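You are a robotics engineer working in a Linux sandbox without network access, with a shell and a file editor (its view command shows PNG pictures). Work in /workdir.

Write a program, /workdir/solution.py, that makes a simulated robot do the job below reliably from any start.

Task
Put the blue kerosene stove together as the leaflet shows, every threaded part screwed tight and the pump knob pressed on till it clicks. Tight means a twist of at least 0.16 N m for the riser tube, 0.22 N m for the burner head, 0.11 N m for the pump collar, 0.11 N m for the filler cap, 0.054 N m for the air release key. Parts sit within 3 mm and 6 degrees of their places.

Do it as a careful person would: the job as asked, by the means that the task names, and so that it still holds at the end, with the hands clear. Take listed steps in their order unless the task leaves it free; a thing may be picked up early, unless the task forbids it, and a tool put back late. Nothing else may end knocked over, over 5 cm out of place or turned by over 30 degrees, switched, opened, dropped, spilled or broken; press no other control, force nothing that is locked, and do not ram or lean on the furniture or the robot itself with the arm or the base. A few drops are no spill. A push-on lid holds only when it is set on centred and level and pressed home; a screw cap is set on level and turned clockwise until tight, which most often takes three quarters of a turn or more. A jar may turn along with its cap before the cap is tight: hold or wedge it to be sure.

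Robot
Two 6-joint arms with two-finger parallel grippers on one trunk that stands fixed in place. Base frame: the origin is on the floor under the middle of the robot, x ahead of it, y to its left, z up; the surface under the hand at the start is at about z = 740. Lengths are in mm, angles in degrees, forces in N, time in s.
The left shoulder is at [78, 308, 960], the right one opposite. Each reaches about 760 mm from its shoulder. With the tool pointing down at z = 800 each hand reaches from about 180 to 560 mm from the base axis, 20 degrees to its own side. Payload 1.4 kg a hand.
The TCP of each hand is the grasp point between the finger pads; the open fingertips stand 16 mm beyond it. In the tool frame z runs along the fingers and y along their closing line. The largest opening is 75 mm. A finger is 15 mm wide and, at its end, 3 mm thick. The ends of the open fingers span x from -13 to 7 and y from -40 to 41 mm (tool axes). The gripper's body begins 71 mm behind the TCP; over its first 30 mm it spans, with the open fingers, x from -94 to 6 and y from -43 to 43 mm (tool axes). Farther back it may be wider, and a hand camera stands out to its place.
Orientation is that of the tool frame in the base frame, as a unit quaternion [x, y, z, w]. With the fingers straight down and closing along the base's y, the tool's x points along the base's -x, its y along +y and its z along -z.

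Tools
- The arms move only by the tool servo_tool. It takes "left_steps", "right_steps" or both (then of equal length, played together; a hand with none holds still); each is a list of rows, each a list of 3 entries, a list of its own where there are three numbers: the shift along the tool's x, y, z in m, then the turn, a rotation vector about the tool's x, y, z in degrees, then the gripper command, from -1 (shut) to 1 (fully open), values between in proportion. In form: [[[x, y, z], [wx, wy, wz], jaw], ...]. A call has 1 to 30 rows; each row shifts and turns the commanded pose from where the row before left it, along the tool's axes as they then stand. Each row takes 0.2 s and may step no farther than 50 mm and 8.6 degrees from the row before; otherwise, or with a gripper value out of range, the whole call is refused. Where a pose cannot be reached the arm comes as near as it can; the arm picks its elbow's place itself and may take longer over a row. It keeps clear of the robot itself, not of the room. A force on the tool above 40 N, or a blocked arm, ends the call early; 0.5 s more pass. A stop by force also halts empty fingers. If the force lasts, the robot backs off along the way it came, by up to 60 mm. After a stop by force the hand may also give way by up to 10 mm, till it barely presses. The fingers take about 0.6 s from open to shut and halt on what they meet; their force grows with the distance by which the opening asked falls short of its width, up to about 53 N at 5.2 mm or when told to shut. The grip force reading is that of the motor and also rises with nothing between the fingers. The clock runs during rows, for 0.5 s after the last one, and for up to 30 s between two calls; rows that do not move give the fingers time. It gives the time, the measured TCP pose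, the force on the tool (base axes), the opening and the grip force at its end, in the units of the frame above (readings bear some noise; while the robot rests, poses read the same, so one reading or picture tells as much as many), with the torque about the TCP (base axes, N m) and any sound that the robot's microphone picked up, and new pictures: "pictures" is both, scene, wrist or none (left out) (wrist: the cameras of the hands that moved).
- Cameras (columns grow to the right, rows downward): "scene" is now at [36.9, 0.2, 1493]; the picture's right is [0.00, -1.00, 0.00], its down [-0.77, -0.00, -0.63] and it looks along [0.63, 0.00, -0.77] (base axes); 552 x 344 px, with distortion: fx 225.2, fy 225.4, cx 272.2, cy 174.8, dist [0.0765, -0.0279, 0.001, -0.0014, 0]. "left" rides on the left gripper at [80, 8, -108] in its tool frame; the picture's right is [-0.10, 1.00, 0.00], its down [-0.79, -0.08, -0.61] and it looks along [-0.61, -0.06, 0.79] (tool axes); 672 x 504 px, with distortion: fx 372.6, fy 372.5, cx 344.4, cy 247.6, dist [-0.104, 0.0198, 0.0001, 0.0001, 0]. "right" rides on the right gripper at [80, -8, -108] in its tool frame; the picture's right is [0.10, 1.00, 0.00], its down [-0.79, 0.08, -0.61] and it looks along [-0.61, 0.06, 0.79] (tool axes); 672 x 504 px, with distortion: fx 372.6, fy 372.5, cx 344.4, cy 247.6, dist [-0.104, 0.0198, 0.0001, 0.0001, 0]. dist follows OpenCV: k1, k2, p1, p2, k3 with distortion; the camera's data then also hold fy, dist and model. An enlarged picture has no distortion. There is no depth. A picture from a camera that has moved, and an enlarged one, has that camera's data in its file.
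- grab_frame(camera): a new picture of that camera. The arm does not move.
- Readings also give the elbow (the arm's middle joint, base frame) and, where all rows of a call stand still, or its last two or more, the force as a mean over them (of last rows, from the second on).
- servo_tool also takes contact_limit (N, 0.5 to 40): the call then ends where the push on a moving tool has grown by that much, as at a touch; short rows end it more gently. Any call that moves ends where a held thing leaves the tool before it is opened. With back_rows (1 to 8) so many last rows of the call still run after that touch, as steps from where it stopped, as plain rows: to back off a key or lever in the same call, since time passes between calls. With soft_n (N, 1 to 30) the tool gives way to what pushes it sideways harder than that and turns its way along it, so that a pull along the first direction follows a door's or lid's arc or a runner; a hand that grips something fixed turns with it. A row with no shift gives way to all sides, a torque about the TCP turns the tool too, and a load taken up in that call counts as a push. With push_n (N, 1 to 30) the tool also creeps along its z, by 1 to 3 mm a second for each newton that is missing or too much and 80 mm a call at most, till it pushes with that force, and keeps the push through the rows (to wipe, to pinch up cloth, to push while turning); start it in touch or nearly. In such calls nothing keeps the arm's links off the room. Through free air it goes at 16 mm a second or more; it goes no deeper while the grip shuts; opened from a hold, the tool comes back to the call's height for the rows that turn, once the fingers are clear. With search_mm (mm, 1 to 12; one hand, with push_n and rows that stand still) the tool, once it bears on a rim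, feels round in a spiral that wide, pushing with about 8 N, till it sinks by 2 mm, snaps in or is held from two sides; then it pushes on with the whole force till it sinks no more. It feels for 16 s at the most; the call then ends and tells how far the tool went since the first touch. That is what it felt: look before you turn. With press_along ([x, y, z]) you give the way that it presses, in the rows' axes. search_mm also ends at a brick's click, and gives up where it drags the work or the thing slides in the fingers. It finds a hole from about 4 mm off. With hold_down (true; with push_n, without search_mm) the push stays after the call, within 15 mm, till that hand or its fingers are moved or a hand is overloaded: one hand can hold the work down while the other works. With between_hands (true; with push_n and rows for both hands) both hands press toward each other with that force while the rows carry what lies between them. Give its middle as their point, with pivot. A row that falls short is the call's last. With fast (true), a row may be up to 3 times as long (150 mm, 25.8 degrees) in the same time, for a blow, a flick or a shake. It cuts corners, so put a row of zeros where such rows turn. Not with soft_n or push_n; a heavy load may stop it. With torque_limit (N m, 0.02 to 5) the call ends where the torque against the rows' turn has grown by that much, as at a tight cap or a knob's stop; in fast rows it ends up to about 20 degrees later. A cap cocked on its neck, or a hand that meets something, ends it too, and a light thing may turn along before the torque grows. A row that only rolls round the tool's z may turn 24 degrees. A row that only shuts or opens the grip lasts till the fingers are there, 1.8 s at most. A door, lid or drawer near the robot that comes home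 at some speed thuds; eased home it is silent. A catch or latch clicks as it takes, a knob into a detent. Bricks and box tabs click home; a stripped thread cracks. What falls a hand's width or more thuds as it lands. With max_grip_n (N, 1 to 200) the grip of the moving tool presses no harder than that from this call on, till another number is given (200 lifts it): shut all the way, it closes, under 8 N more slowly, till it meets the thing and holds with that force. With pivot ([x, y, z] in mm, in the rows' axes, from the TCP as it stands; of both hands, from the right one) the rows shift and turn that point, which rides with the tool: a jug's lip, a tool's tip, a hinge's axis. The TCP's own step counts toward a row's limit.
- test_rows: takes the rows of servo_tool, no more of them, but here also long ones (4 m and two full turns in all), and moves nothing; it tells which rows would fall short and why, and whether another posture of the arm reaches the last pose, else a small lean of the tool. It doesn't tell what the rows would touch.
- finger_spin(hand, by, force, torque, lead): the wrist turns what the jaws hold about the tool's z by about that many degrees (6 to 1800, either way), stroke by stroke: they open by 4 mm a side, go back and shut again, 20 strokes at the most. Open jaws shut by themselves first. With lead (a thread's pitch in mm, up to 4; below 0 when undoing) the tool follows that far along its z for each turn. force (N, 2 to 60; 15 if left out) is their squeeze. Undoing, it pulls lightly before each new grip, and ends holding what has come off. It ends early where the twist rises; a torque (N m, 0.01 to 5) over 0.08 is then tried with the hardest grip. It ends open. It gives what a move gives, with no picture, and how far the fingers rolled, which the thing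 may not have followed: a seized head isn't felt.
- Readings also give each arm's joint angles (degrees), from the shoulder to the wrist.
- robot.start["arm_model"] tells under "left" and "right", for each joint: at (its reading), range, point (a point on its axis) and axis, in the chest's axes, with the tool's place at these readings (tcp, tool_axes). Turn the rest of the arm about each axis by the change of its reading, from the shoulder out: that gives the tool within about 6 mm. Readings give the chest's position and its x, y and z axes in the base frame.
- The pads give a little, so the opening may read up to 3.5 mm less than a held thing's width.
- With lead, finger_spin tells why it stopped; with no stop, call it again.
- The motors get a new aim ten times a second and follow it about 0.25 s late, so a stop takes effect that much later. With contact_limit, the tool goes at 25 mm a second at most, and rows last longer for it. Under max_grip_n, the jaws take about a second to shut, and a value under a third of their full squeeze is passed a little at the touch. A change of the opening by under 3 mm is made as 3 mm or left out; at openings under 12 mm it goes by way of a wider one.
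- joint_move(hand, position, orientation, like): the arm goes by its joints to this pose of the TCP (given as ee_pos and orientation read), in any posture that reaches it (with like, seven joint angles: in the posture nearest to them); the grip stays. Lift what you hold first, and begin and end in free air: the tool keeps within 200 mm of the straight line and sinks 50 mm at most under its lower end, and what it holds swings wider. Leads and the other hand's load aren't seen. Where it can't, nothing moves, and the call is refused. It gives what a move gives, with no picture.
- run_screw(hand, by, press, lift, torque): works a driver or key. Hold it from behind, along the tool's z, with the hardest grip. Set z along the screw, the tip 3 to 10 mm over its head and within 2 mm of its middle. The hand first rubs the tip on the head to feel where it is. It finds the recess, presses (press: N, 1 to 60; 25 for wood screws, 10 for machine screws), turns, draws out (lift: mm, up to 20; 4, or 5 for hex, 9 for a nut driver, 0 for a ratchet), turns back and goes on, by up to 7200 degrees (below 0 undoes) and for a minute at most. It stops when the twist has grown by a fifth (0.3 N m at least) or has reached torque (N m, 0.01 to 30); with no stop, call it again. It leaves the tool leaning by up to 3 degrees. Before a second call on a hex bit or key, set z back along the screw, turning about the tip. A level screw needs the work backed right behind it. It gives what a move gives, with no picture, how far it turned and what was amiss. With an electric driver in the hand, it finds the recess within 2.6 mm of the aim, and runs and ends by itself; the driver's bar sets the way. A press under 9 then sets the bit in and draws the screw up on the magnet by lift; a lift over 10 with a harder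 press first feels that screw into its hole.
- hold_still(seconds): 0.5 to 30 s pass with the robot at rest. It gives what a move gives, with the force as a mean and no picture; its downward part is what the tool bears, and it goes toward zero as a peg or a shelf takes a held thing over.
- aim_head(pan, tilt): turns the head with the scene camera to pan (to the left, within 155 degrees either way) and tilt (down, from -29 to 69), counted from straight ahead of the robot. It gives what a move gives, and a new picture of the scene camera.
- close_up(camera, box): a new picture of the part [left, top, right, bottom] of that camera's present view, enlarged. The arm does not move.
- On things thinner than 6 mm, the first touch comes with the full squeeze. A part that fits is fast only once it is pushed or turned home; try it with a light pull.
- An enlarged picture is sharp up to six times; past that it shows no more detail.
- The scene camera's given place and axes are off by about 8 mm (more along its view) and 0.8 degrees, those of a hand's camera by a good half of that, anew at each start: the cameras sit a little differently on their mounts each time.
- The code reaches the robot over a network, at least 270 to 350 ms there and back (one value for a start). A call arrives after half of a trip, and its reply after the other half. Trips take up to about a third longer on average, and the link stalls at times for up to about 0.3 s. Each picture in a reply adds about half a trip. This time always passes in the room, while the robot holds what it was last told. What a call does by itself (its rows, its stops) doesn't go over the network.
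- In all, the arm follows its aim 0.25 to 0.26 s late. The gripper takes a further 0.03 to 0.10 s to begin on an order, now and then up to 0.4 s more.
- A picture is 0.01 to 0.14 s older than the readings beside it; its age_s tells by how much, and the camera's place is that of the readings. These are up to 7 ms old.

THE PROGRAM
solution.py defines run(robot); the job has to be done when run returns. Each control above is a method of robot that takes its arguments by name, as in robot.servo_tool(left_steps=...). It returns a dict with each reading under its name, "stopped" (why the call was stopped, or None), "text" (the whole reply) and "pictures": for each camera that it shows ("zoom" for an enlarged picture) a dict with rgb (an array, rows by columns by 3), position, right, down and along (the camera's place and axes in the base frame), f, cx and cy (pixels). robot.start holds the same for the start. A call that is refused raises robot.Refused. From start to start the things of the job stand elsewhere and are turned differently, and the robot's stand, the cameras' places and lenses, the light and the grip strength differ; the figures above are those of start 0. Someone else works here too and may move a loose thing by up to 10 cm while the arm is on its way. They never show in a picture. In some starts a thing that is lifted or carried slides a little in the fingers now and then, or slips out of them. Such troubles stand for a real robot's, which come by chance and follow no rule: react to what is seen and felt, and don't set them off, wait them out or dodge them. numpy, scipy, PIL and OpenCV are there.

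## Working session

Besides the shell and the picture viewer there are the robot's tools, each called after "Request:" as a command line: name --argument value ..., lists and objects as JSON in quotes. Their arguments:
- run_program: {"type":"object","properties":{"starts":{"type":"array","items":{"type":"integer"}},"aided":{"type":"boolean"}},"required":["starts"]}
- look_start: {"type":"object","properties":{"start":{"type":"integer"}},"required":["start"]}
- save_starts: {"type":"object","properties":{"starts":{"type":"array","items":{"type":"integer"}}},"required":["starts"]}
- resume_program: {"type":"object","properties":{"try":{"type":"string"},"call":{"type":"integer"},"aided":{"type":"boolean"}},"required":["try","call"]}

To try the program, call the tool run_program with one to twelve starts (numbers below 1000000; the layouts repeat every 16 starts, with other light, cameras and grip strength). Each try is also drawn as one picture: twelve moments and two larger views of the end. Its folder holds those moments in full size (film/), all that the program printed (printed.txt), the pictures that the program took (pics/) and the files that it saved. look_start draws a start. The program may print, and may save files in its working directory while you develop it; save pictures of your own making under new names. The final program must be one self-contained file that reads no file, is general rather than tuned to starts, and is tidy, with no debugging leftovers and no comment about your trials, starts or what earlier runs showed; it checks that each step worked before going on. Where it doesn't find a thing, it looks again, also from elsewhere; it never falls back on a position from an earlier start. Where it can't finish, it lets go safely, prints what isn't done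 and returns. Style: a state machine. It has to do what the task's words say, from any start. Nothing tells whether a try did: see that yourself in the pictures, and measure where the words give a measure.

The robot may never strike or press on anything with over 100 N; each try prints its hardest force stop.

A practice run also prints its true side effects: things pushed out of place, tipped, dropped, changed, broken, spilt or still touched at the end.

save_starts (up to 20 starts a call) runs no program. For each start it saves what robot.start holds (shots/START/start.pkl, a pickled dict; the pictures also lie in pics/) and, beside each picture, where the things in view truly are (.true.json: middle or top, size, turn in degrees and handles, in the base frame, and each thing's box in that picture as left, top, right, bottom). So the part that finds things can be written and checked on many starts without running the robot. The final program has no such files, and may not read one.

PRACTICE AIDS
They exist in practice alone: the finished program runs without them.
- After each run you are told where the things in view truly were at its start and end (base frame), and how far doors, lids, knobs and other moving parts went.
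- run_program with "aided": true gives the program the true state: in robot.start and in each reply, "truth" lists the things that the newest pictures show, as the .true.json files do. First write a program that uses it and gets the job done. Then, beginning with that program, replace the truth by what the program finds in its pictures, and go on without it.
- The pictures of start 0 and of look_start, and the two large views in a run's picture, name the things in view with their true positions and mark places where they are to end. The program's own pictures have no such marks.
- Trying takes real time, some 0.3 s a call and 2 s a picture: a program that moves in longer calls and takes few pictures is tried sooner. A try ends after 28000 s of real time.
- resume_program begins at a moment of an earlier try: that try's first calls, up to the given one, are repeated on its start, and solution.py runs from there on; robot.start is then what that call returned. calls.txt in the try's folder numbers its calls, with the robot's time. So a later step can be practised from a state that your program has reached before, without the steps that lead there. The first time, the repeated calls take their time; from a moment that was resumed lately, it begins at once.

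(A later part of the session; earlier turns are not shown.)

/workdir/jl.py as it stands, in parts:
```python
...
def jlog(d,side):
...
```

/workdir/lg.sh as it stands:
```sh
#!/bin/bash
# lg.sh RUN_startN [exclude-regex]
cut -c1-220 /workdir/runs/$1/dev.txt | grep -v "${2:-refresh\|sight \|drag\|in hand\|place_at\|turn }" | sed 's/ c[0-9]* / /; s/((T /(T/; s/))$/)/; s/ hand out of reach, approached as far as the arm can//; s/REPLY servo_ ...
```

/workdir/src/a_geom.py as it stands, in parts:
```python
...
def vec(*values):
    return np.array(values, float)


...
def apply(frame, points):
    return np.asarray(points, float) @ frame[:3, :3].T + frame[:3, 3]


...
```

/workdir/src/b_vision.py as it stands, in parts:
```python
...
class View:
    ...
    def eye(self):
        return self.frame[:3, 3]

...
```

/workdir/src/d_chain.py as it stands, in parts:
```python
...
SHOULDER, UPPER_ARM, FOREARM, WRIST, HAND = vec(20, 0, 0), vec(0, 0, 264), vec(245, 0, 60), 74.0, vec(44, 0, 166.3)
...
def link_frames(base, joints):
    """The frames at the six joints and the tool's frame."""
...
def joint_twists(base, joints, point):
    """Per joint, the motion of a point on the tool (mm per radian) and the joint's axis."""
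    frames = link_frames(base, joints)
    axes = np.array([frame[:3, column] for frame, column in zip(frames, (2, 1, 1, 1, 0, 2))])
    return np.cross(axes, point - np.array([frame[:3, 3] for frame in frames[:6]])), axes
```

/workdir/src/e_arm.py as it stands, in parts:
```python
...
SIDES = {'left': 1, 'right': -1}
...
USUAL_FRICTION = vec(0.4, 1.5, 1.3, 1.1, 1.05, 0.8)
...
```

```bash
cd /workdir; ./lg.sh 016_start21 "refresh\|sight \|drag\|turn " | awk '/===== leg/{f=1} f' | head -60; 
```

```text
465s p55 ===== leg
471s p56 before left leg 20 -83.2 [1.4 2.3 0 0 0 2.8]
480s p56 place_at ([.72 -1.5 -6.3] [1.3 -2.3 1.4] [.59 -2.2 .63] [-.56 -.80 -.17])
482s p56 shut 36.4 [-.46 -.60 -.13]
490s p58 in hand [-1.1 .35 -1.3 .05 -1.2 .48] .79 371
490s p58 TROUBLE Trouble('the tank is not in sight') 
506s p58 ===== leg
511s p59 before left leg 10 -4.3 [-1.4 .60 0 0 0 -.40]
518s p59 place_at ([1 -3.5 2.2] [1.8 -1.6 5.6] [-.41 .62 1.6])
520s p59 shut 7.6 [-.30 .90 1.5]
526s p61 in hand [-1.2 -1.2 -1.8 .76 -1.7 -.04] .56 335
526s p61 measured [.19 30.6 42.9] 1.6 7.6 (T[-425.4 -36.9] 0 8 -28 90) (T [-272.5 159.4] 9 164 -87 1) (T [2.3 -58.5] 52 206 -53 1)
538s p61 place_at ([6.1 -8.8 5.6] [.05 2.4 -1.0] [-2.2 1.4 -1.0] [.25 -3.2 .76] [3.1 -1.7 2.8])
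538s p63 in hand [.40 .01 .12 .07 .19 .31] .43 335
538s p63 TROUBLE Trouble('the leg does not show in the fingers') 
547s p63  {'heard': 'thud'}
552s p63 ===== leg
557s p64 before left leg 10 2.4 [-.42 .46 0 0 0 .37]
564s p64 place_at ([-5 1.3 -7.8] [-1.4 -1.2 -.19])
565s p64 shut 7.6 [-1.4 -.56 .27]
570s p66 in hand [1 -.93 -3 .73 -1.8 -.07] .43 323
570s p66 TROUBLE Trouble('the leg does not show in the fingers') 
584s p66 ===== pot ring
590s p67 before left pot ring 35 3.7 [44.1 10.4 0 0 0 44.6]
590s p67 ===== pot ring
594s p68 TROUBLE Lost('the pot ring is not in sight') 
602s p68 ===== filler cap
608s p69 before left filler cap 20 2.3 [10.8 3.1 0 0 0 0]
612s p70 before left filler cap 28 2.4 [-.73 .98 0 0 0 0]
620s p70 place_at ([3 -2.2 -2.6] [2.2 -2.1 -2.5] [.29 -1.6 -2.2])
622s p70 shut 31.2 [-4.1 -.59 -2.4]
635s p70 put filler cap [435.6 -95.1 740.0] (T[138.3 116.8] 0 24 -84 0)
635s p70 ===== filler cap
645s p71 before right filler cap 0 -31.1 [-.50 2 0 0 0 0]
652s p71 place_at ([-1.2 -3.2 -2.9] [.26 -.30 .08])
653s p71 shut 32 [.66 .16 .59]
659s p73 in hand [-2.1 0 1.4 -.66 -.06 0] .56 136
659s p73 TROUBLE Trouble('the tank is not in sight') 
675s p73 ===== air release key
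680s p74 before right air release key 0 77.3 [-1.8 -6.9 0 0 0 -5.2]
685s p74 place_at ([-1.4 -.88 -2.0])
686s p74 shut 4 [-2 -.62 -1.5]
695s p76 in hand [-.07 -.22 -1.3 -.72 -.63 .53] .64 128
695s p76 measured [2.4 -.66 21.1] 1.5 4 (T[165.9 -27.9] 145 167 -120 0)
702s p76 place_at ([.03 -.23 -1.3] [1.2 .04 1.0] [-.33 1.2 .36] [.28 .38 .19])
702s p78 in hand [.04 -.07 -.13 .18 -.54 .16] .59 133
702s p78 measured [-.35 -.14 11.4] .35 4 (T[166.1 -30.9] 135 158 -119 1)
711s p78 place_at ([2.4 -.74 .99] [.36 .02 .94] [.43 .99 .63] [.63 1.3 .44] [.16 .79 .31])
713s p78 lower 0 0 [-.48 .49 -.75] .23 4 (T[166.1 -30.9] 123 146 -119 2)
714s p78 lower 0 2 [-.15 -1.3 -.60] .19 4 (T[166.1 -30.9] 123 146 -119 1)
787s p78 REPLY finger_spin {'stopped': 'the grip shut on nothing', 'fingers rolled': 123.0, 'strokes': 3}
787s p78 spun [9 -9.6 -10.8] 2.7 0 (T[199.5 -19.2] 100 122 136 111)
792s p80 SITS air release key [-1.4 -6.1 -.05 2.6 .82 -1.1] .04 (T[199.5 -19.2] 100 122 136 111)
792s p80 ===== pump plunger
804s p81 before left pump plunger 20 4.1 [-4.1 -.79 0 0 0 -.51]
810s p81 place_at ([1.7 -4.4 -.07] [.46 -1.4 1.2])
811s p81 shut 4.8 [-.17 .06 1.3]
817s p83 in hand [-1 -.29 -1.4 .36 -.07 -.47] .60 55
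817s p83 measured [-14.2 -6.8 58.4] 2 4.8 (T[172.6 16.5] 132 233 -32 1)
826s p83 place_at ([5.6 -2.9 2.8] [.62 -1.8 3.6] [-3.3 1.7 -2.2] [-.50 -1.8 -1.6] [2.7 -6 3.3])
```

```bash
cd /workdir; cat jl.py; grep -h "drag\|tank grips" runs/016_start21/dev.txt | head -14 | cut -c1-200; cat /tmp/tp.py; sed -n 1,200p mock.py | head -80
```

```text
"joint log: orders and readings per call"
import sys; from dv2 import *
def jlog(d,side):
    L=loadd(d); class_=type('R',(),{'start':L[0][2]}); D=Drive(class_,side); aim=D.aim; out=[]
    for n,k,r in L[1:]:
        if 'time_s' not in r: continue
        O=[]
        if n=='joint_move' and k['hand']==side: aim=pose(k['position'],Rotation.from_quat(k['orientation']).as_matrix())
        for sh,w,j in k.get(side+'_steps',[]): aim=aim@pose(np.array(sh)*1000,turn(w)); O.append(joints_for(D.base,aim,True))
        q0=D.joints; D.read(r); bad=bool(r['stopped'] or any('out of reach' in x for x in r) or n=='finger_spin')
        if bad and (O or k.get('hand')==side): aim=tool_at(D.base,D.joints)
        if O: out.append(dict(call=r['call'],O=np.array(O),q0=q0,q=D.joints,fast=k.get('fast'),bad=bad,r=r,k=k))
    return out
if __name__=='__main__':
    np.set_printoptions(precision=2,suppress=True,linewidth=170,formatter={'float':lambda x:f'{x:5.2f}'}); last=None
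    for e in jlog(sys.argv[1],sys.argv[2]):
        if any(int(a)<=e['call']<=int(b) for a,b in (x.split('-') for x in sys.argv[3:])): print(e['call'],f"{len(e['O']):2d}",'dO',(e['O'][-1]-last),'dq',e['q']-e['q0'],'lead',e['O'][-1]-e['q'])
        last=e['O'][-1]
104s c42 p18 tank grips (15.2 22.0)
105s c43 p18 drag .05 ([-.12 .07 1.5] [-.19 -.07 5.4]) ([.00 .00 2.0] [.00 .00 2.0]) (T [549.7 66.5] -99.0 0)
107s c44 p18 drag .16 ([-1.5 .08 2.7] [-1.8 -.43 6.4]) ([-10.5 -.23 2.2] [-10.9 -1.8 -.76]) (T [534.1 70.9] -96.0 1)
109s c45 p18 drag .20 ([-3.8 -.23 4.5] [-5.8 -1.7 9.0]) ([-18.7 -2.6 2.1] [-24.1 -7.5 -2.8]) (T [514.1 68.9] -96.0 0)
110s c46 p18 drag .33 ([-4.9 -.43 5.4] [-8.0 -2.7 10.5]) ([-7.8 -1.6 1.8] [-13.5 -6.1 -1.0]) (T [478.1 65.9] -96.0 0)
112s c47 p18 drag .54 ([-5.0 -.40 6.0] [-8.6 -3.1 11.0]) ([.15 -.53 2.0] [-3.9 -3.0 -.29]) (T [426.1 61.9] -96.0 0)
114s c48 p18 drag .75 ([-4.5 -.04 6.6] [-8.3 -3.2 10.7]) ([5.2 1.1 2.2] [2.0 -.98 -.44]) (T [378.8 60.1] -94.0 0)
116s c49 p18 drag .96 ([-3.9 .46 7.3] [-8.1 -3.4 10.6]) ([4.5 2.1 1.8] [.49 -1.5 -.32]) (T [331.6 58.2] -93.0 0)
117s c50 p18 drag 1.0 ([-3.4 .84 7.7] [-8.0 -3.6 10.5]) ([3.8 1.5 1.0] [.47 -2.1 -.44]) (T [323.6 59.2] -93.0 0)
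import sys; sys.path[:0]=['/workdir','/workdir/src']
from i_plans import *
import pickle,json,glob,time
KINDS={k.name:k for k in list(globals().values()) if isinstance(k,Kind)}
class R: pass
def world(n):
    r=R(); r.start=pickle.load(open(f'/workdir/shots/{n}/start.pkl','rb'))
    tr={}
    for f in glob.glob(f'/workdir/shots/{n}/pics/*.true.json'):
        for t in json.load(open(f))['things']: tr[t['name']]=t
    b=Bench(r); L=Hand(r,'left',b); Rr=Hand(r,'right',b)
    t=tr['stove tank']; b.tank=Tank(b.belief,standing([*(vec(*t['centre'])-68.3*toward(t['yaw']))[:2],t['yaw']]))
    t=tr['stove leg rack']; b.rack=Thing(RACK,flat_pose(vec(*t['centre'][:2],740)-12.4*toward(t['yaw']+90),t['yaw']))
    b.legs=[Thing(LEG,l,b.rack) for l in RACK_LEGS]; b.parts[PLUNGER]=Thing(PLUNGER,RACK_PLUNGER,b.rack)
    for k in LOOSE_KINDS:
        if k.name in tr: t=tr[k.name]; b.parts[k]=Thing(k,flat_pose((*t['centre'][:2],740),t['yaw']))
    return b,L,Rr
if __name__=='__main__':
  for n in range(16):
    b,L,Rr=world(n); t=time.time(); p=haul_plan(b,L,Rr)
    if not p: print(n,'NONE',b.tank.place,b.rack.place); continue
    h,way=p; e=h.at(1)
    print(n,len(b.parts),b.tank.place[:2],e[:2,3],round(yaw_of(e)),h.bow,round(h.gap_to(b.rack)),[p.kind.name[-6:] for p in way],[(round(yaw_of(g@pose(rotation=TOOL_DOWN))),round(180-lean_of(g))) for g in h.grips.values()],round(time.time()-t,1))
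"kinematic stand-in for the robot with drawn pictures, to catch slips of the pen before a real run"
import sys,os,pickle,json,glob,runpy,time; sys.path[:0]=['/workdir','/workdir/src']
from h_hand import *
class Refused(Exception): pass
COL=np.array([(40,45,55),(110,84,60),(45,75,125),(125,98,42),(130,128,120),(150,150,150),(40,38,36),(170,50,42),(50,50,48),(12,12,12),(70,50,40)],np.float32)
class Mock:
    Refused=Refused
    def __init__(s,n):
        s.start=pickle.load(open(f'/workdir/shots/{n%16}/start.pkl','rb')); s.t=0; s.pics=0; tr={}
        for f in glob.glob(f'/workdir/shots/{n%16}/pics/*.true.json'): tr.update({t['name']:t for t in json.load(open(f))['things']})
        t=tr['stove tank']; s.tank=Thing(TANK,standing([*(vec(*t['centre'])-68.3*toward(t['yaw']))[:2],t['yaw']]))
        t=tr['stove leg rack']; rk=flat_pose(vec(*t['centre'][:2],740)-12.4*toward(t['yaw']+90),t['yaw'])
        s.things=[s.tank,Thing(RACK,rk),Thing(PLUNGER,rk@RACK_PLUNGER)]+[Thing(LEG,rk@l) for l in RACK_LEGS]
        for k in LOOSE_KINDS:
            t=tr.get(k.name,dict(centre=(450,-420),yaw=0)); s.things.append(Thing(k,flat_pose((*t['centre'][:2],740),t['yaw'])))
        s.r={k:v for k,v in s.start.items() if k!='pictures'}; s.T={h:read_pose(s.start,h) for h in SIDES}
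        s.mount={h:inverse(s.T[h])@View(s.start['pictures'][h]).told for h in SIDES}; s.held={h:None for h in SIDES}; s.head=(0,50.7); s.spin=0
    def step(s,h,jaw):
        T=s.T[h]; w=37.5*(jaw+1)
        if s.held[h] and w>s.held[h][2]:
            t=s.held[h][0]; s.held[h]=None
            if t.place[2]<743: t.set(standing([*t.place[:2],yaw_of(t.frame)]))
        if not s.held[h] and w<1:
            P=apply(T,(0,0,8)); c=[(norm(apply(t.frame,f[:3,3])-P),t,wd) for t in s.things for f,wd in t.kind.holds]
            c+=[(norm(apply(s.tank.frame,p)-P),s.tank,20) for p in (SOCKETS[2][:3,3]-12*UP,BARREL-7*UP)]
            d,t,wd=min(c,key=lambda x:x[0])
            if d<(30 if t is s.tank else 9): s.held[h]=(t,inverse(T)@t.frame,wd)
        if s.held[h]:
            t,g,w=s.held[h]; w-=1.5
            if t is not s.tank or h=='left': t.set(T@g)
        s.r[h+'_grip_width']=w
    def servo_tool(s,fast=False,**k):
        n=0
        for h,sg in SIDES.items():
            if len(k.get(h+'_steps',[]))>30: raise Refused('long')
            for sh,w,j in k.get(h+'_steps',[]):
                m=3 if fast else 1
                if norm(sh)>.05*m or norm(w)>8.6*m or abs(j)>1: raise Refused(str((sh,w,j)))
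                s.C=getattr(s,'C',dict(s.T)); s.C[h]=s.C[h]@pose(np.array(sh)*1000,turn(w)); n=len(k[h+'_steps'])
                B=vec(59.9,300*sg-.1,960.1); q=joints_for(B,s.T[h],True); o=joints_for(B,s.C[h],True)-vec(0,0,-.5,.3,0,0)
                if s.held[h] and s.held[h][0] is s.tank: q=o
                else: q=np.clip(q,o-USUAL_FRICTION,o+USUAL_FRICTION)
                s.T[h]=tool_at(B,q); s.step(h,j)
            q=joints_for(vec(59.9,300*sg-.1,960.1),s.T[h],True)*[-sg,1,1,1,sg,-sg]+[0,0,0,0,90,0]
            s.r[h+'_joint angles']=list(np.insert(q,2,0)); s.r[h+'_ee_pos']=list(s.T[h][:3,3]); s.r[h+'_orientation']=list(Rotation.from_matrix(s.T[h][:3,:3]).as_quat())
        s.t+=.85+.2*n; assert s.t<2500; s.r['time_s']=round(s.t,1); s.r['stopped']=None; s.r['text']=''; return dict(s.r)
    def finger_spin(s,**k): return s.servo_tool()
    def joint_move(s,hand,position,orientation):
        s.C=getattr(s,'C',dict(s.T)); s.C[hand]=s.T[hand]=pose(position,Rotation.from_quat(orientation).as_matrix()); return s.servo_tool()
    def picture(s,camera,box=None):
        s.t+=.5; s.pics+=1; p=dict(s.start['pictures'][camera])
        F=s.T[camera]@s.mount[camera] if camera in SIDES else pose(p['position'],turn([0,0,s.head[0]])@turn([0,s.head[1],0])@np.array([[0,0,1],[-1,0,0],[0,-1,0]]))
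        p.update(position=F[:3,3],right=F[:3,0],down=F[:3,1],along=F[:3,2]); H,W=p['rgb'].shape[:2]
        if box:
            m=W/(box[2]-box[0]); p.update(f=p['f']*m,fy=p['f']*m,cx=(p['cx']-box[0])*m,cy=(p['cy']-box[1])*m,dist=[0]*5)
        v=View(p); rays=v.rays(np.stack(np.meshgrid(np.arange(W),np.arange(H)),-1))
        d,m=cast([(t.kind.shapes,t.frame) for t in s.things]+([(gripper_shapes(s.r[camera+'_grip_width']),s.T[camera])] if camera in SIDES else []),v.eye,rays,TABLE)
        P=(rays*np.minimum(d,3000)[:,None]).reshape(H,W,3); n=unit(np.cross(np.gradient(P,axis=0),np.gradient(P,axis=1)))
        p['rgb']=np.clip(COL[m].reshape(H,W,3)*(0.8+0.3*n@unit(vec(-.3,.4,1)))[...,None],0,255).astype(np.uint8); return p
    def aim_head(s,pan,tilt): s.head=pan,tilt; return dict(s.r,pictures={'scene':s.picture('scene')})
    def grab_frame(s,camera): return {'pictures':{camera:s.picture(camera)}}
    def close_up(s,camera,box): return {'pictures':{'zoom':s.picture(camera,box)}}
for n in map(int,sys.argv[1:]):
    d=f'/workdir/runs/mock_start{n}'; os.system(f'rm -rf {d}'); os.makedirs(d); os.chdir(d); m=Mock(n); t=time.process_time()
    runpy.run_path('/workdir/solution.py')['run'](m); sys.stdout=sys.__stdout__; print(n,'sim',round(m.t),'pics',m.pics,'cpu',round(time.process_time()-t))
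```

```bash
cd /workdir; cat dv2.py; cat > an5.py <<'E'
import sys; from jl import *
np.set_printoptions(precision=2,suppress=True,linewidth=170,formatter={'float':lambda x:f'{x:5.2f}'})
def grav(base,q):
    F=link_frames(base,q); tau=np.zeros(6)
    pts=[(apply(F[1],UPPER_ARM/2),1.2,2),(apply(F[2],FOREARM/2),1.0,3),(F[3][:3,3],0.45,3),(F[4][:3,3],0.4,4),(apply(F[6],(-44,0,-100)),0.7,6)]
    for p,m,n in pts: tau[:n]+=(joint_twists(base,q,p)[0][:,2]*m*9.81/1000)[:n]
    return -tau
D={}
for st in (0,4,19,21):
  for side in SIDES:
    base=vec(59.9,300*SIDES[side],960.1); R=[]; last=None
    for e in jlog(f'016_start{st}',side):
        O=e['O']; prev=last; last=O[-1]
        if e['bad'] or e['r']['time_s']>900 or prev is None or 'left_steps' in e['k'] and 'right_steps' in e['k']: continue
        A=np.vstack([prev,O]); d=np.diff(A,axis=0); way=np.zeros(6); run=np.zeros(6); sp=np.zeros(6)
        for j in range(6):
            nz=np.flatnonzero(abs(d[:,j])>.02)
            if len(nz):
                way[j]=np.sign(d[nz[-1],j]); i=nz[-1]; sp[j]=abs(d[max(i-1,0):i+1,j]).mean()
                while i>=0 and d[i,j]*way[j]>-.02: run[j]+=abs(d[i,j]); i-=1
        R.append((O[-1]-e['q'],way,run,sp,abs(e['q']-e['q0']),grav(base,e['q']),np.full(6,e['r'][side+'_grip_force']),e['q']))
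    D[st,side]=np.array(R)
pickle.dump(D,open('/tmp/an5.pkl','wb'))
for j in range(6):
  print('joint',j)
  for k,R in D.items():
    lead,way,run,sp,mv,G,gf,q=R[:,:,j].transpose(1,0)
    ok=(run>2.6*USUAL_FRICTION[j])&(mv>.3)&(gf<5)
    if ok.sum()<12: continue
    X=np.c_[np.ones(len(G)),G,way,way*abs(G),way*np.minimum(sp,3)][ok]; y=lead[ok]
    c=np.linalg.solve(X.T@X+1e-2*np.eye(5),X.T@y); r=y-X@c
    c0=np.linalg.lstsq(X[:,[0,2]],y,rcond=None)[0]; r0=y-X[:,[0,2]]@c0
    print(k,ok.sum(),c,'res %.2f'%(1.48*np.median(abs(r))),'plain',c0,'%.2f'%(1.48*np.median(abs(r0))),'G',G[ok].min().round(1),G[ok].max().round(1))
E
python3 an5.py
```

```text
from dv import *
from j_skills import *
import pickle,glob
KINDS={k.name:k for k in list(globals().values()) if isinstance(k,Kind)}
def loadd(d):
    out=[]
    with open(glob.glob(f'/workdir/runs/{d}')[0]+'/log.pkl','rb') as f:
        while True:
            try: out.append(pickle.load(f))
            except EOFError: return out
def noted(d,only=None):
    "views with the notes that follow them, by picture number"
    out={}; last=None; state=None
    for n,k,r in loadd(d):
        if 'truth' in r: state=r
        for c,p in r.get('pictures',{}).items(): last=p
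        if n=='note:view' and (only is None or last['n'] in only):
            v=View(rgb(last)); v.frame=k['frame']; v.note=k; v.state=state; v.n=last['n']
            v.gripper=[(gripper_shapes(k['width']),k['tool'])] if k.get('tool') is not None else []
            v.things=[Thing(KINDS[a],b) for a,b in k['things']]; out[last['n']]=v
    return out
def overlay(v,things=None,s=1.0,crop=None,grip=True):
    things=v.things if things is None else things
    Es=[Edges(v,t.kind.shapes,t.frame,v.gripper+[(o.kind.shapes,o.frame) for o in things if o is not t],TABLE,4) for t in things]
    if grip and v.gripper: Es.append(Edges(v,finger_shapes(v.note['width']),v.note['tool'],[(o.kind.shapes,o.frame) for o in things],TABLE,4))
    return draw(v,Es,s,crop=crop)
joint 0
(0, 'left') 20 [-0.03  0.00  0.60  0.00 -0.14] res 0.19 plain [-0.09  0.35] 0.30 G -0.0 -0.0
(0, 'right') 22 [-0.25  0.00  0.27  0.00 -0.13] res 0.52 plain [-0.33 -0.02] 0.47 G -0.0 -0.0
(4, 'left') 61 [-0.01  0.00  0.46  0.00 -0.20] res 0.39 plain [-0.21  0.10] 0.45 G -0.0 -0.0
(4, 'right') 66 [-0.07  0.00  0.77  0.00 -0.40] res 0.79 plain [-0.36 -0.08] 0.44 G -0.0 -0.0
(19, 'left') 19 [ 0.19  0.00  0.50  0.00 -0.19] res 0.36 plain [ 0.17  0.12] 0.43 G -0.0 -0.0
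(19, 'right') 21 [ 0.27  0.00  0.60  0.00 -0.29] res 0.48 plain [ 0.17 -0.09] 0.75 G -0.0 -0.0
(21, 'left') 21 [ 0.25  0.00  0.29  0.00 -0.09] res 0.19 plain [ 0.28  0.11] 0.21 G -0.0 -0.0
(21, 'right') 21 [-0.05  0.00  0.42  0.00 -0.15] res 0.24 plain [-0.08  0.10] 0.38 G -0.0 -0.0
joint 1
(0, 'left') 19 [ 2.80 -0.34  3.19 -0.13 -0.01] res 0.84 plain [-0.40  1.55] 1.42 G 4.5 12.1
(0, 'right') 70 [ 1.95 -0.41 -1.53  0.20  0.93] res 1.18 plain [-2.01  1.69] 1.93 G 4.8 12.6
(4, 'left') 58 [ 3.32 -0.25  3.21 -0.15  0.18] res 1.27 plain [ 0.58  1.70] 1.40 G 4.3 12.6
(4, 'right') 79 [ 4.80 -0.26  9.67 -0.68 -0.24] res 2.63 plain [ 1.19  1.88] 2.51 G 4.6 12.4
(19, 'left') 21 [-0.33  0.02  0.97  0.08 -0.30] res 0.53 plain [-0.06  1.14] 0.55 G 4.6 13.2
(19, 'right') 39 [-1.90  0.30 -0.44  0.30 -0.50] res 0.75 plain [ 1.07  1.73] 1.18 G 4.6 13.0
(21, 'left') 33 [-1.98  0.18  0.14  0.11 -0.09] res 0.73 plain [-0.18  1.19] 0.80 G 4.7 12.8
(21, 'right') 34 [ 0.28 -0.05  1.35  0.05 -0.16] res 0.44 plain [-0.16  1.50] 0.41 G 4.6 12.9
joint 2
(0, 'left') 18 [ 0.89 -0.30 -0.97  0.29  0.50] res 0.76 plain [-0.52  1.49] 1.33 G 4.1 5.3
(0, 'right') 72 [ 1.17 -0.32  3.91 -0.58  0.00] res 1.19 plain [-0.32  1.15] 1.01 G 4.2 5.9
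(4, 'left') 60 [15.04 -3.16  4.87 -1.31  1.63] res 2.47 plain [-1.27  1.83] 2.72 G 4.9 5.7
(4, 'right') 77 [20.66 -3.84 -65.34 12.10  0.76] res 1.94 plain [ 0.69  0.63] 2.07 G 5.0 5.6
(19, 'left') 35 [ 3.07 -0.73  1.11 -0.01  0.05] res 1.20 plain [-0.76  1.13] 1.16 G 4.7 5.6
(19, 'right') 42 [-0.48 -0.42  0.62  0.15  0.07] res 2.43 plain [-2.58  1.57] 2.40 G 3.9 5.7
(21, 'left') 37 [-7.18  1.71 -9.43  2.29 -0.81] res 1.62 plain [ 1.78  0.82] 1.91 G 4.3 5.5
(21, 'right') 42 [-1.08  0.11  1.56 -0.19  0.12] res 0.60 plain [-0.52  0.88] 0.54 G 3.4 5.5
joint 3
(0, 'right') 64 [ 3.01 -7.98  1.99  1.21 -0.52] res 0.51 plain [ 3.05  1.03] 1.11 G -0.1 0.5
(4, 'right') 23 [-6.03  4.81 -8.03  5.65  4.15] res 2.06 plain [-1.29  1.94] 3.00 G 0.3 0.8
(19, 'left') 19 [ 0.96  2.06  5.12  1.12 -2.10] res 0.59 plain [ 0.32  1.51] 0.99 G 0.0 0.5
(19, 'right') 31 [-0.21  1.08 -0.26 -0.45  0.81] res 0.77 plain [ 0.44  1.08] 0.82 G -0.0 0.6
(21, 'left') 22 [-1.61  0.46  2.48 -0.71 -0.76] res 0.67 plain [-2.02  1.03] 0.59 G -0.1 0.5
(21, 'right') 33 [ 0.58 -0.74  2.76 -2.21 -0.88] res 0.93 plain [-0.08  0.96] 0.99 G -0.1 0.5
joint 4
joint 5
(0, 'right') 27 [-0.03 -0.00  2.34 -0.00 -1.01] res 0.18 plain [-0.01 -0.49] 0.54 G -0.0 0.0
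(4, 'left') 38 [-0.04  0.00  0.58 -0.00 -0.42] res 0.32 plain [-0.19 -0.52] 0.56 G -0.0 0.0
(4, 'right') 45 [-0.41 -0.00  0.94  0.00 -0.48] res 0.94 plain [-0.35 -0.45] 0.93 G -0.0 0.0
(19, 'right') 12 [ 0.01  0.00  1.59  0.00 -0.72] res 0.21 plain [-0.21 -0.12] 1.02 G -0.0 0.0
(21, 'right') 15 [ 0.19  0.00  0.88 -0.00 -0.45] res 0.19 plain [ 0.17 -0.35] 0.55 G -0.0 0.0
```

```bash
cd /workdir; grep -c "" runs/016_start21/dev.txt; grep -h "REPLY" runs/016_start21/dev.txt | cut -c1-170 | head; python3 - <<'E'
from jl import *
np.set_printoptions(precision=1,suppress=True,linewidth=170,formatter={'float':lambda x:f'{x:4.1f}'})
for side in SIDES:
  print(side); out=[]
  for e in jlog('016_start21',side):
    if abs(e['q']-e['q0'])[1:4].min()>3 or e['bad']: out.append(f"{e['call']:3d}{'B' if e['bad'] else ' '}{'F' if e['fast'] else ' '} "+''.join('+' if x>0 else '-' for x in (e['O'][-2]-e['O'][max(-len(e['O']),-4)]))+str(e['O'][-1]-e['q']))
  for i in range(0,len(out),3): print(' | '.join(out[i:i+3]))
E
```

```text
233
119s c51 p18 REPLY servo_tool {'left hand out of reach, approached as far as the arm can': "row 3 (row 3: the arm would meet the robot's body; short by 3.0 mm and 0.0 deg
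232s c94 p31 REPLY finger_spin {'stopped': 'the grip shut on nothing', 'fingers rolled': 210.0, 'strokes': 2}
387s c154 p47 REPLY finger_spin {'stopped': 'the grip shut on nothing', 'fingers rolled': 210.0, 'strokes': 2}
547s c231 p63 REPLY servo_tool {'heard': 'thud'}
787s c316 p78 REPLY finger_spin {'stopped': 'the grip shut on nothing', 'fingers rolled': 123.0, 'strokes': 3}
left
  9 F -+-+--[-0.2  0.6 -0.9  1.1 -0.7 -0.8] |  13 F +-+---[ 0.3 -2.7  1.8 -1.7 -1.1 -0.6] |  17 F +-+-++[ 0.2 -1.0  1.3  0.8  0.4  0.4]
 33 F +++-++[ 0.1  1.0  1.1 -1.5  1.1 -0.8] |  44   --+-+-[-0.9 -2.1  2.0  3.5 -2.1 -0.0] |  47   --+-+-[-0.4 -1.9  1.1  3.4 -2.5  0.8]
 51B  ++----[ 0.4  0.1  0.6 -0.5  0.0  0.3] |  56 F +++-+-[ 0.3  1.7 -0.9 -1.5 -1.3  0.2] |  58 F --+--+[-0.1 -1.4  0.6 -2.3 -1.2 -0.2]
 62 F +-+-+-[ 0.5 -2.1  4.3 -3.4 -0.4 -1.2] | 170   ++-+-+[ 0.5 -0.8  3.0 -1.1 -1.4  0.2] | 175 F +-+---[ 0.8 -1.9  3.8 -3.1 -1.9 -1.2]
186   ++-+-+[ 0.5 -0.6  2.3 -0.4 -0.0  0.1] | 192 F -+-++-[ 0.5 -0.8  3.8 -2.3  0.5 -1.1] | 201 F -++---[ 0.2  0.7  0.9 -2.9 -1.7 -0.2]
207   +--+++[ 0.3 -1.2  1.0 -0.8 -1.7 -0.1] | 211 F +-+--+[ 0.3 -0.7  2.5 -3.7  0.7 -1.6] | 230 F +++---[-0.1  0.6  1.5 -1.9 -0.7 -0.2]
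232   ---++-[ 0.2 -1.5  1.5 -1.4  0.3 -1.3] | 236 F --+-++[ 0.3 -0.5  1.4 -3.2 -1.3 -1.5] | 243 F -++-+-[-0.1 -0.4  1.5 -3.2 -1.3 -0.4]
247 F +++-+-[ 1.1  4.5  4.8 -11.9 20.1  3.0] | 249   ---+--[ 0.2 -1.5  1.5 -1.3  0.2  0.0] | 253 F -+--++[ 0.4  1.8 -0.9 -2.7  0.9 -1.5]
255 F -++--+[ 0.2  1.5  0.6 -1.5  0.6 -1.6] | 264 F +-+++-[-0.5 -1.4  1.8 -2.9 -1.4 -0.6] | 272 F ++---+[ 0.5  1.6 -2.1 -2.5 -1.0 -0.2]
275   +--+-+[ 0.2 -2.1 -1.2 -0.4  0.9 -0.3] | 276 F +-+++-[ 0.9 -1.8  3.9 -1.0 -0.1 -1.1] | 288   ++-+-+[ 0.3 -1.3  3.4 -1.2 -1.3 -1.1]
293 F +-+--+[ 0.7 -2.1  4.3 -3.5 -1.7 -0.1] | 323 F -+---+[-0.0  1.5 -0.1 -3.2 -1.3 -0.6] | 329   +--+-+[ 0.4 -2.0 -0.0 -0.8  0.1 -0.6]
330 F +-+--+[ 0.9 -0.6  0.0 -1.4  1.3 -0.9] | 340   ++-+--[ 0.5  2.2 -0.9  1.0  1.1  0.2] | 341 F +-+--+[ 1.2  2.4  5.6 -4.0  3.1  1.5]
350   ++-+-+[ 0.4 -0.7  2.9 -1.3 -0.3 -0.8] | 353 F --+---[ 0.0 -1.9  4.3 -3.6 -1.3 -1.0]
right
 15 F ++-+++[-0.0  0.9 -1.0  0.7  0.5  0.7] |  18 F ++---+[-0.2  1.5 -1.6 -0.7 -1.1  0.8] |  22 F -++---[ 0.3  1.2  0.4 -0.9  0.7 -0.4]
 28   ---++-[-0.1 -1.8 -1.7  1.2 -1.0 -0.5] |  29 F --+--+[-0.0 -1.7  0.6 -0.7 -0.8  0.8] |  32   ---++-[ 0.0 -1.4 -1.2  1.0  0.6 -0.5]
 38 F ++--++[ 0.1  2.1 -1.4  0.0  0.5  0.8] |  44   +-+--+[ 0.2 -3.6  0.6  3.9  0.5 -0.2] |  47   +-+--+[ 0.1 -3.2  0.8  5.6  1.1 -1.6]
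 48   +-+--+[ 0.3 -3.0  1.0  5.6  0.7 -1.0] |  51B  -+---+[ 0.1  0.5 -0.8  0.1  0.2 -0.0] |  54   ---++-[-0.1 -1.1 -0.6 -0.8 -0.1 -0.3]
 55 F ---++-[-0.5 -1.9  1.2 -1.2  2.1 -0.2] |  67 F -+-+-+[-0.7  1.1 -0.9 -0.4 -1.0  0.6] |  69 F +++-++[ 0.1  1.5  1.2 -3.0  1.2  0.2]
 72   +++-+-[ 0.5  2.0  0.6 -2.6  1.4  0.0] |  75   ---+--[-0.1 -1.6 -0.5 -0.7 -0.5  0.7] |  76 F -++---[-0.6  1.4 -0.5 -1.7 -0.3 -0.2]
100 F +++-++[-0.2  0.6  0.3  0.1 -0.9 -0.9] | 109 F -++--+[-0.4  1.6 -0.6  0.4 -0.1  0.4] | 134 F --+--+[ 0.1 -2.4  0.9 -0.5 -0.8  0.5]
139   ---+--[-0.1 -2.3 -2.9  2.8  0.1  0.5] | 156   ---++-[-0.4 -2.1 -1.8  1.4  0.1 -0.6] | 160 F -++-++[ 0.2  1.3 -0.3  0.0 -0.7 -0.7]
166 F --+--+[-0.2 -2.3  0.2 -0.4  0.3 -0.5] | 172 F --+-+-[ 0.1 -2.0  0.4 -0.2  1.0 -0.6] | 174   +--+-+[ 0.1 -1.8 -1.2  1.1  0.3  0.5]
176 F ++-+++[-0.1  0.7 -0.4  1.0  0.7  0.9] | 182 F ++-+--[-0.3  0.2 -1.1  0.8  0.3  0.5] | 188 F --+---[ 0.2 -2.2  0.7 -0.5 -0.2 -0.5]
190   +--+-+[ 0.3 -1.8 -1.2  1.3  0.4  0.5] | 191 F +--+++[ 0.4 -0.6 -1.3  1.0  1.3  0.6] | 277 F -++-+-[-0.4  1.0  0.0 -0.4 -0.9 -0.6]
283   ---+--[-0.3 -2.8 -1.5  1.3  0.8 -0.5] | 284 F -++--+[ 0.4  0.4  0.8 -0.9  0.6 -0.4] | 290 F -++--+[ 0.1  0.6  0.4 -0.1 -0.5  0.7]
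292   +--+-+[ 0.3 -1.8 -1.2  1.2 -0.3  0.6] | 294 F ++-+-+[ 0.1  1.2 -0.7  0.7 -0.8  0.6] | 299   +--+++[ 0.0 -2.2 -1.2  1.6  0.6 -0.4]
300 F +++-+-[ 0.2  0.7  0.6 -0.7  0.7 -0.6] | 318   ---++-[-0.1 -1.5 -1.8  1.7 -0.4 -0.5] | 347 F ++----[ 0.0  0.8 -0.4  0.2 -1.1 -0.7]
```

```bash
cd /workdir; python3 - <<'E'
from jl import *
np.set_printoptions(precision=2,suppress=True,linewidth=170,formatter={'float':lambda x:f'{x:5.2f}'})
for d,side,lim in (('016_start21','right',400),('016_start19','right',200)):
  last=None; print(d)
  for e in jlog(d,side):
    if last is not None and len(e['O'])==2 and abs(e['O'][-1]-last).max()>.05 and e['call']<lim and not e['bad']:
        print(e['call'],'dO',e['O'][-1]-last,'dq',e['q']-e['q0'],'lead',e['O'][-1]-e['q'])
    last=e['O'][-1]
E
grep -l test_rows runs/00*/solution.py runs/01*/solution.py | head -3
```

```text
016_start21
26 dO [ 0.24 -2.64 -0.00  0.00  0.11 -0.00] dq [ 0.27 -0.16  0.03 -0.06  0.14  0.07] lead [ 0.52 -1.42  0.43 -1.02  0.78  0.72]
41 dO [ 0.00  0.35 -0.10 -1.03 -0.28 -1.33] dq [ 0.11  0.25 -0.31 -0.34 -0.30 -0.15] lead [ 0.04  2.22 -1.36 -1.94 -1.11 -0.53]
73 dO [ 0.21  0.63 -2.41  2.35  0.81  0.75] dq [ 0.12  0.85 -1.10  0.81  0.41  0.01] lead [ 0.56  1.79 -0.76 -1.02  1.79  0.79]
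80 dO [-0.26  0.13 -0.64  1.45 -0.00 -0.19] dq [-0.21  0.04 -0.01  0.09  0.04  0.01] lead [-0.80  1.76 -2.24 -0.43 -0.00 -0.52]
81 dO [-0.00 -0.00 -0.62  0.24 -0.00 -0.20] dq [-0.03  0.07 -0.50  0.07  0.01 -0.22] lead [-0.77  1.70 -2.36 -0.26 -0.01 -0.50]
84 dO [ 0.75 -0.08  2.72 -1.88  0.04  1.47] dq [ 0.26  0.01  0.44 -0.25  0.02  0.22] lead [-0.28  1.61 -0.08 -1.90  0.01  0.74]
85 dO [ 0.00  0.00 -0.99  0.00  0.00  0.11] dq [-0.04  0.06 -0.04 -0.19  0.00 -0.02] lead [-0.24  1.55 -1.04 -1.71  0.01  0.87]
104 dO [-0.00 -2.96  0.59 -0.26 -0.27 -0.00] dq [-0.00 -0.19  0.10 -0.14 -0.11 -0.00] lead [-0.37 -1.82  1.18 -0.44 -1.30 -1.03]
105 dO [ 0.00 -0.13  0.49 -0.11 -0.15  0.00] dq [-0.02 -0.30  0.48 -0.53  0.03 -0.01] lead [-0.35 -1.66  1.19 -0.03 -1.48 -1.01]
106 dO [-0.00  2.74  0.00  1.30 -0.18  0.00] dq [ 0.01 -0.05  0.32 -0.19 -0.00 -0.04] lead [-0.36  1.14  0.88  1.47 -1.65 -0.97]
113 dO [ 0.49  0.00  1.59 -1.67  0.20 -0.17] dq [ 0.37  0.08 -0.11 -0.20  0.07 -0.61] lead [ 0.40  1.29  0.15 -0.00  0.34 -0.73]
114 dO [ 0.12 -3.09  0.45 -0.25  0.13  1.73] dq [ 0.12 -0.17  0.11 -0.10  0.03  0.29] lead [ 0.40 -1.63  0.50 -0.15  0.44  0.71]
115 dO [ 0.00  0.00  0.35 -0.15 -0.00  0.26] dq [ 0.04 -0.03  0.69 -0.39 -0.01  0.18] lead [ 0.36 -1.60  0.15  0.09  0.45  0.80]
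116 dO [-0.00  0.00 -2.11  1.75  0.11 -0.00] dq [-0.01  0.02 -0.11  0.28  0.04  0.16] lead [ 0.37 -1.62 -1.84  1.57  0.53  0.64]
119 dO [ 0.02  3.79 -1.09  0.98 -0.30 -2.07] dq [ 0.07  0.45 -0.58  0.34 -0.04 -0.54] lead [ 0.33  1.72 -2.35  2.21  0.28 -0.89]
120 dO [ 0.20  0.34 -0.71  0.64  0.26  1.64] dq [ 0.25  0.70 -1.61  1.17  0.05  0.17] lead [ 0.28  1.35 -1.44  1.68  0.48  0.59]
121 dO [-0.00 -3.49  2.01 -2.09  0.21  0.13] dq [-0.03 -0.13  0.10 -0.17  0.07  0.04] lead [ 0.31 -2.01  0.47 -0.24  0.62  0.67]
122 dO [-0.00 -0.35  0.86 -0.49  0.14 -0.00] dq [ 0.00 -0.04  0.71 -0.35 -0.01  0.00] lead [ 0.31 -2.32  0.63 -0.39  0.77  0.67]
123 dO [ 0.00 -0.31  0.15 -0.14  0.15 -0.00] dq [ 0.01 -0.01  0.02 -0.06  0.00  0.01] lead [ 0.29 -2.62  0.77 -0.48  0.92  0.67]
146 dO [-0.03  0.19  2.13 -0.22  0.10  0.07] dq [-0.03  0.25  0.58 -0.60 -0.04  0.41] lead [-0.52  1.14 -0.92  0.48  0.48  0.39]
147 dO [-0.00 -3.42 -2.06  2.31  0.45 -1.33] dq [-0.01 -0.19 -1.30  1.40  0.42 -0.11] lead [-0.51 -2.09 -1.69  1.39  0.50 -0.83]
148 dO [ 0.00  0.00  1.78 -1.99  0.00 -0.00] dq [-0.03  0.01  0.30 -0.31 -0.01 -0.01] lead [-0.49 -2.10 -0.20 -0.29  0.51 -0.82]
149 dO [ 0.00  0.00  0.74 -0.78  0.00  0.00] dq [-0.03 -0.03  0.34 -0.54  0.03 -0.18] lead [-0.46 -2.07  0.20 -0.53  0.48 -0.64]
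150 dO [-0.00 -0.00  0.40 -0.24  0.00  1.23] dq [ 0.02 -0.05  1.14 -0.78 -0.05  0.18] lead [-0.48 -2.02 -0.53  0.01  0.53  0.42]
281 dO [ 0.00  0.25  0.38 -0.14 -0.68  0.00] dq [-0.02  0.01  0.84 -0.58 -0.53  0.02] lead [-0.36  1.51  0.09 -0.37 -1.11  0.62]
304 dO [ 0.38  2.94 -1.67  1.98 -0.68  0.00] dq [ 0.48  0.73 -0.05  0.16 -0.56  0.17] lead [ 0.51  0.64 -1.17  1.28 -1.23  0.57]
305 dO [-0.78 -2.35 -0.15 -0.00 -0.12 -1.19] dq [-0.29 -0.19  0.02 -0.03 -0.27 -0.12] lead [ 0.02 -1.52 -1.34  1.32 -1.07 -0.50]
306 dO [ 0.57 -0.00 -0.17  0.00  2.00  0.00] dq [ 0.25  0.02 -0.08  0.07  0.21  0.00] lead [ 0.34 -1.54 -1.43  1.25  0.71 -0.50]
309 dO [ 0.46  2.59  2.18 -2.26 -1.82  1.39] dq [ 0.45  0.29  0.30 -0.28 -0.14  0.11] lead [ 0.35  0.76  0.45 -0.73 -0.97  0.78]
310 dO [-0.68 -2.47 -0.00 -0.15 -0.54 -0.00] dq [-0.27 -0.15  0.15 -0.37 -0.38  0.02] lead [-0.06 -1.56  0.29 -0.52 -1.13  0.76]
311 dO [ 0.00 -0.00 -1.56  2.06 -0.16  0.00] dq [-0.01  0.01 -0.07  0.30 -0.16  0.11] lead [-0.04 -1.57 -1.20  1.24 -1.13  0.64]
312 dO [ 0.00 -0.00 -0.17  0.00 -0.00  0.00] dq [ 0.00  0.01 -0.06  0.15 -0.02 -0.01] lead [-0.04 -1.58 -1.31  1.09 -1.11  0.65]
313 dO [ 0.00  0.00 -0.11 -1.77 -0.00  0.00] dq [ 0.03 -0.02 -0.01 -0.22 -0.04  0.18] lead [-0.08 -1.56 -1.41 -0.46 -1.08  0.47]
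315 dO [-0.67 -2.16 -1.22  2.05 -0.58  0.01] dq [-0.36 -0.12  0.04  0.26 -0.06 -0.22] lead [-0.01 -1.35 -0.92  1.46  0.09 -0.45]
358 dO [ 0.00  1.02  0.28  2.81 -0.25  0.00] dq [-0.00  1.45 -0.02  1.22 -0.43  0.08] lead [-0.12  1.30  0.14  1.22 -0.94  0.54]
359 dO [-0.00 -3.32  0.30 -2.60  2.00 -0.00] dq [-0.03 -0.92  1.50 -1.40  0.35  0.04] lead [-0.09 -1.09 -1.07  0.01  0.72  0.50]
360 dO [ 0.00  2.86 -2.01  2.64 -0.00 -1.23] dq [ 0.01 -0.11  0.29  0.39 -0.01 -0.18] lead [-0.09  1.87 -3.38  2.27  0.72 -0.55]
361 dO [ 0.00  0.59 -1.56 -0.00  0.00  0.00] dq [-0.00  0.27 -2.38  0.58  0.05  0.05] lead [-0.09  2.19 -2.56  1.69  0.68 -0.60]
368 dO [ 0.45 -0.40  0.41 -0.18 -0.38  0.26] dq [ 0.49 -0.44  0.62 -0.33 -0.53  0.49] lead [ 0.66 -1.72  0.34 -0.42 -1.12  0.67]
371 dO [-0.35  3.33  0.32 -0.40 -0.10 -1.41] dq [-0.12  0.17  0.49 -0.40 -0.03 -0.33] lead [ 0.43  1.44  0.17 -0.42 -1.19 -0.41]
372 dO [ 0.18 -0.00 -3.14  2.80  0.00  1.30] dq [ 0.10  0.19 -1.32  1.08 -0.18  0.10] lead [ 0.51  1.26 -1.65  1.30 -1.01  0.79]
373 dO [-0.00 -2.64  2.98 -2.65  1.81 -0.00] dq [ 0.05 -0.10  0.65 -0.46  0.26  0.03] lead [ 0.46 -1.29  0.68 -0.90  0.54  0.77]
374 dO [ 0.00  0.00  0.41 -0.52  0.13  0.00] dq [-0.03 -0.02  0.37 -0.62  0.04 -0.02] lead [ 0.49 -1.27  0.72 -0.80  0.63  0.78]
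375 dO [ 0.00  0.00  0.00  3.18 -0.00 -0.00] dq [ 0.06 -0.06  0.63  1.01 -0.03  0.09] lead [ 0.43 -1.21  0.10  1.37  0.66  0.69]
377 dO [ 0.37 -2.31  0.89 -1.11  0.02 -1.39] dq [ 0.17 -0.13  1.07 -1.13  0.01 -0.16] lead [ 0.31 -0.96  0.34 -0.48  0.65 -0.65]
016_start19
38 dO [-0.31  0.58 -0.72 -0.00  0.00 -0.00] dq [-0.05  0.74 -1.24 -0.08 -0.07 -0.20] lead [-0.47  2.01 -1.60 -0.60 -0.90 -0.54]
76 dO [ 0.00  0.11  0.00 -0.44 -0.77  0.00] dq [-0.02  0.10  0.01 -0.49 -0.70  0.03] lead [-0.36  1.01  0.56 -1.54 -1.50  0.59]
79 dO [ 0.43  0.12  0.34 -0.31  2.38 -1.35] dq [ 0.09  0.05  0.12 -0.53  0.19 -0.15] lead [-0.02  1.08  0.78 -1.33  0.69 -0.61]
80 dO [ 0.00  0.11  0.13  2.72  0.23  0.00] dq [ 0.00  0.06  0.01  0.38  0.14 -0.01] lead [-0.03  1.14  0.90  1.01  0.77 -0.60]
81 dO [ 0.00  0.00  0.12 -2.43 -0.00  0.00] dq [ 0.01  0.20  0.04 -0.16 -0.05  0.01] lead [-0.04  0.94  0.97 -1.26  0.83 -0.61]
82 dO [-0.00 -2.87  0.00  0.00  0.14 -0.00] dq [-0.03 -0.14  0.40 -0.28  0.12  0.04] lead [-0.01 -1.79  0.57 -0.97  0.85 -0.64]
83 dO [ 0.00  0.00 -1.98  2.46  0.00  0.00] dq [-0.07 -0.03 -0.01  0.43  0.20 -0.03] lead [ 0.06 -1.76 -1.39  1.06  0.66 -0.62]
100 dO [ 0.13  0.56 -0.55  0.00  0.20 -0.25] dq [ 0.01  0.03  0.00 -0.02 -0.00  0.06] lead [ 0.85  3.83 -3.49 -0.27  1.12 -1.69]
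101 dO [ 0.11  0.52 -0.55  1.53  0.20 -0.31] dq [ 0.02  0.13 -0.18  0.22 -0.00 -0.05] lead [ 0.94  4.22 -3.86  1.04  1.33 -1.95]
108 dO [-0.00 -4.88 -0.00  0.00 -0.70 -0.56] dq [-0.05 -0.18 -0.22  0.22 -0.60 -0.75] lead [-0.20 -2.19  0.20 -1.11 -1.13 -1.60]
109 dO [ 0.00 -0.63  0.18 -0.26 -0.10  1.60] dq [ 0.00 -0.42 -0.06 -0.11 -0.02  0.26] lead [-0.20 -2.40  0.44 -1.26 -1.21 -0.27]
112 dO [-0.13  6.95 -6.03  5.18  2.63 -1.72] dq [-0.18  2.99 -4.93  2.76  0.51 -0.28] lead [-0.15  1.56 -0.66  1.17  0.91 -1.71]
113 dO [ 0.31 -4.61  3.37 -3.08  0.18  0.00] dq [ 0.06 -0.81  1.83 -0.55 -0.02 -0.24] lead [ 0.10 -2.24  0.89 -1.37  1.11 -1.46]
114 dO [-0.00 -0.54  0.87 -0.51  0.19  1.39] dq [ 0.02 -0.21  0.36 -0.25  0.21  0.11] lead [ 0.08 -2.58  1.40 -1.62  1.10 -0.18]
115 dO [ 0.00 -0.33  0.51 -0.26 -0.00  0.15] dq [ 0.03 -0.61  1.16 -0.73  0.00  0.30] lead [ 0.05 -2.30  0.75 -1.15  1.09 -0.33]
147 dO [-0.21  0.30  0.13  0.00 -0.22  0.00] dq [-0.35  0.14  0.30 -0.32  0.02 -0.11] lead [-0.14  3.35 -2.13  0.43 -0.93 -1.54]
154 dO [-0.11 -2.83  2.38 -0.62 -0.54  1.86] dq [-0.09  0.24  1.38  0.21 -0.18  0.21] lead [-0.40 -1.04  1.48 -1.44 -1.38 -0.04]
155 dO [ 0.00 -0.61  1.00 -0.84 -0.37  0.00] dq [-0.01  0.13  1.78 -1.04 -0.60  0.39] lead [-0.39 -1.78  0.70 -1.24 -1.14 -0.43]
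156 dO [ 0.00 -0.74 -4.57  3.22  2.20 -1.77] dq [-0.05 -0.67 -2.99  0.77  0.24 -0.21] lead [-0.33 -1.85 -0.88  1.21  0.82 -1.99]
157 dO [ 0.00 -0.00  2.21 -1.67  0.30 -0.28] dq [-0.02 -0.42  2.41 -0.36  0.06 -0.51] lead [-0.32 -1.43 -1.08 -0.11  1.05 -1.77]
161 dO [ 0.00 -2.92  0.81 -0.49  0.27 -1.77] dq [-0.03  0.33  0.28  0.06  0.37 -0.11] lead [-0.27 -2.19  0.50 -1.02  0.81 -1.87]
162 dO [ 0.00 -1.53  0.53 -0.55 -1.43 -0.19] dq [ 0.00 -1.44  0.69 -0.48 -0.31 -0.18] lead [-0.28 -2.28  0.33 -1.10 -0.31 -1.87]
163 dO [-0.00 -0.00 -3.49 -0.00 -0.00 -0.00] dq [-0.06 -0.66 -3.12 -0.65  0.00 -0.19] lead [-0.22 -1.62 -0.04 -0.44 -0.31 -1.68]
176 dO [ 0.21  1.13 -1.99  2.61  0.30 -0.00] dq [ 0.20  1.07 -2.42  0.39  0.34  0.11] lead [ 0.77  4.67 -6.53  3.86  1.26 -0.11]
177 dO [ 0.00 -0.00  5.02  0.96  0.00 -1.85] dq [ 0.01  0.83  0.47  1.67  0.25 -0.59] lead [ 0.75  3.84 -1.99  3.16  1.01 -1.37]
179 dO [ 0.00 -0.48 -3.78 -0.82 -0.25  0.24] dq [-0.02 -0.74 -0.00 -1.18 -0.05  0.30] lead [ 0.75 -0.29 -5.96  0.91 -0.77  0.16]
186 dO [-0.26 -4.04  4.21 -2.73  0.21 -0.00] dq [-0.09 -0.11  1.42  0.03 -0.07  0.01] lead [-0.50 -2.07  0.60 -1.21  1.48 -1.85]
187 dO [-0.17 -1.35  2.30 -1.39  0.27  0.00] dq [-0.26 -1.12  2.25 -1.21  0.23 -0.04] lead [-0.41 -2.30  0.65 -1.39  1.52 -1.81]
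188 dO [ 0.73 -0.23 -0.00 -0.18  0.00 -0.00] dq [ 0.28 -0.04  0.01 -0.27  0.09 -0.04] lead [ 0.05 -2.49  0.64 -1.31  1.43 -1.77]
189 dO [-0.29 -0.19  0.00  3.26  0.00  1.51] dq [-0.19 -0.34  0.17  0.96  0.11  0.18] lead [-0.05 -2.34  0.47  1.00  1.32 -0.44]
193 dO [ 0.30 -3.24  3.12 -1.94 -0.51  0.00] dq [ 0.26  0.01  0.71  0.30 -0.28 -0.15] lead [ 0.58 -1.71  0.69 -0.98 -1.14 -1.63]
194 dO [-0.00 -0.90  2.42 -1.08 -0.22  1.47] dq [ 0.07 -0.03  2.16 -0.64 -0.41  0.16] lead [ 0.51 -2.58  0.94 -1.43 -0.96 -0.32]
195 dO [ 0.00 -0.86  0.25 -0.44  2.21  0.17] dq [-0.01 -1.19  0.41 -0.60  0.28  0.03] lead [ 0.52 -2.25  0.79 -1.27  0.97 -0.17]
196 dO [ 0.00  4.37 -4.60  2.88  0.23  0.16] dq [ 0.01  0.33 -2.47  0.42  0.09  0.11] lead [ 0.52  1.79 -1.35  1.19  1.10 -0.12]
runs/003_start0/solution.py
```

```bash
cd /workdir; cat mont.py | head -20; python3 mont.py v/a.png 3 0.8 runs/016_start21/p/060_*.png runs/016_start21/p/061_*.png runs/016_start21/p/063_*.png runs/016_start21/p/057_*.png runs/016_start21/p/082_*.png runs/016_start21/p/083_*.png
```

```text
import sys, cv2, numpy as np
def mont(files,out,cols=2,scale=1.0,label=True):
    ims=[cv2.imread(f) if isinstance(f,str) else f for f in files]
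    ims=[cv2.resize(i,None,fx=scale,fy=scale,interpolation=cv2.INTER_CUBIC if scale>1 else cv2.INTER_AREA) if scale!=1 else i.copy() for i in ims]
    h=max(i.shape[0] for i in ims); w=max(i.shape[1] for i in ims)
    rows=(len(ims)+cols-1)//cols
    M=np.zeros((rows*h,cols*w,3),np.uint8)
    for k,i in enumerate(ims):
        if label and isinstance(files[k],str): cv2.putText(i,files[k].split('/')[-1][:-4],(2,12),0,0.4,(0,255,255),1)
        M[k//cols*h:k//cols*h+i.shape[0],k%cols*w:k%cols*w+i.shape[1]]=i
    cv2.imwrite(out,M)
if __name__=='__main__':
    mont(sys.argv[4:],sys.argv[1],int(sys.argv[2]),float(sys.argv[3]))
```

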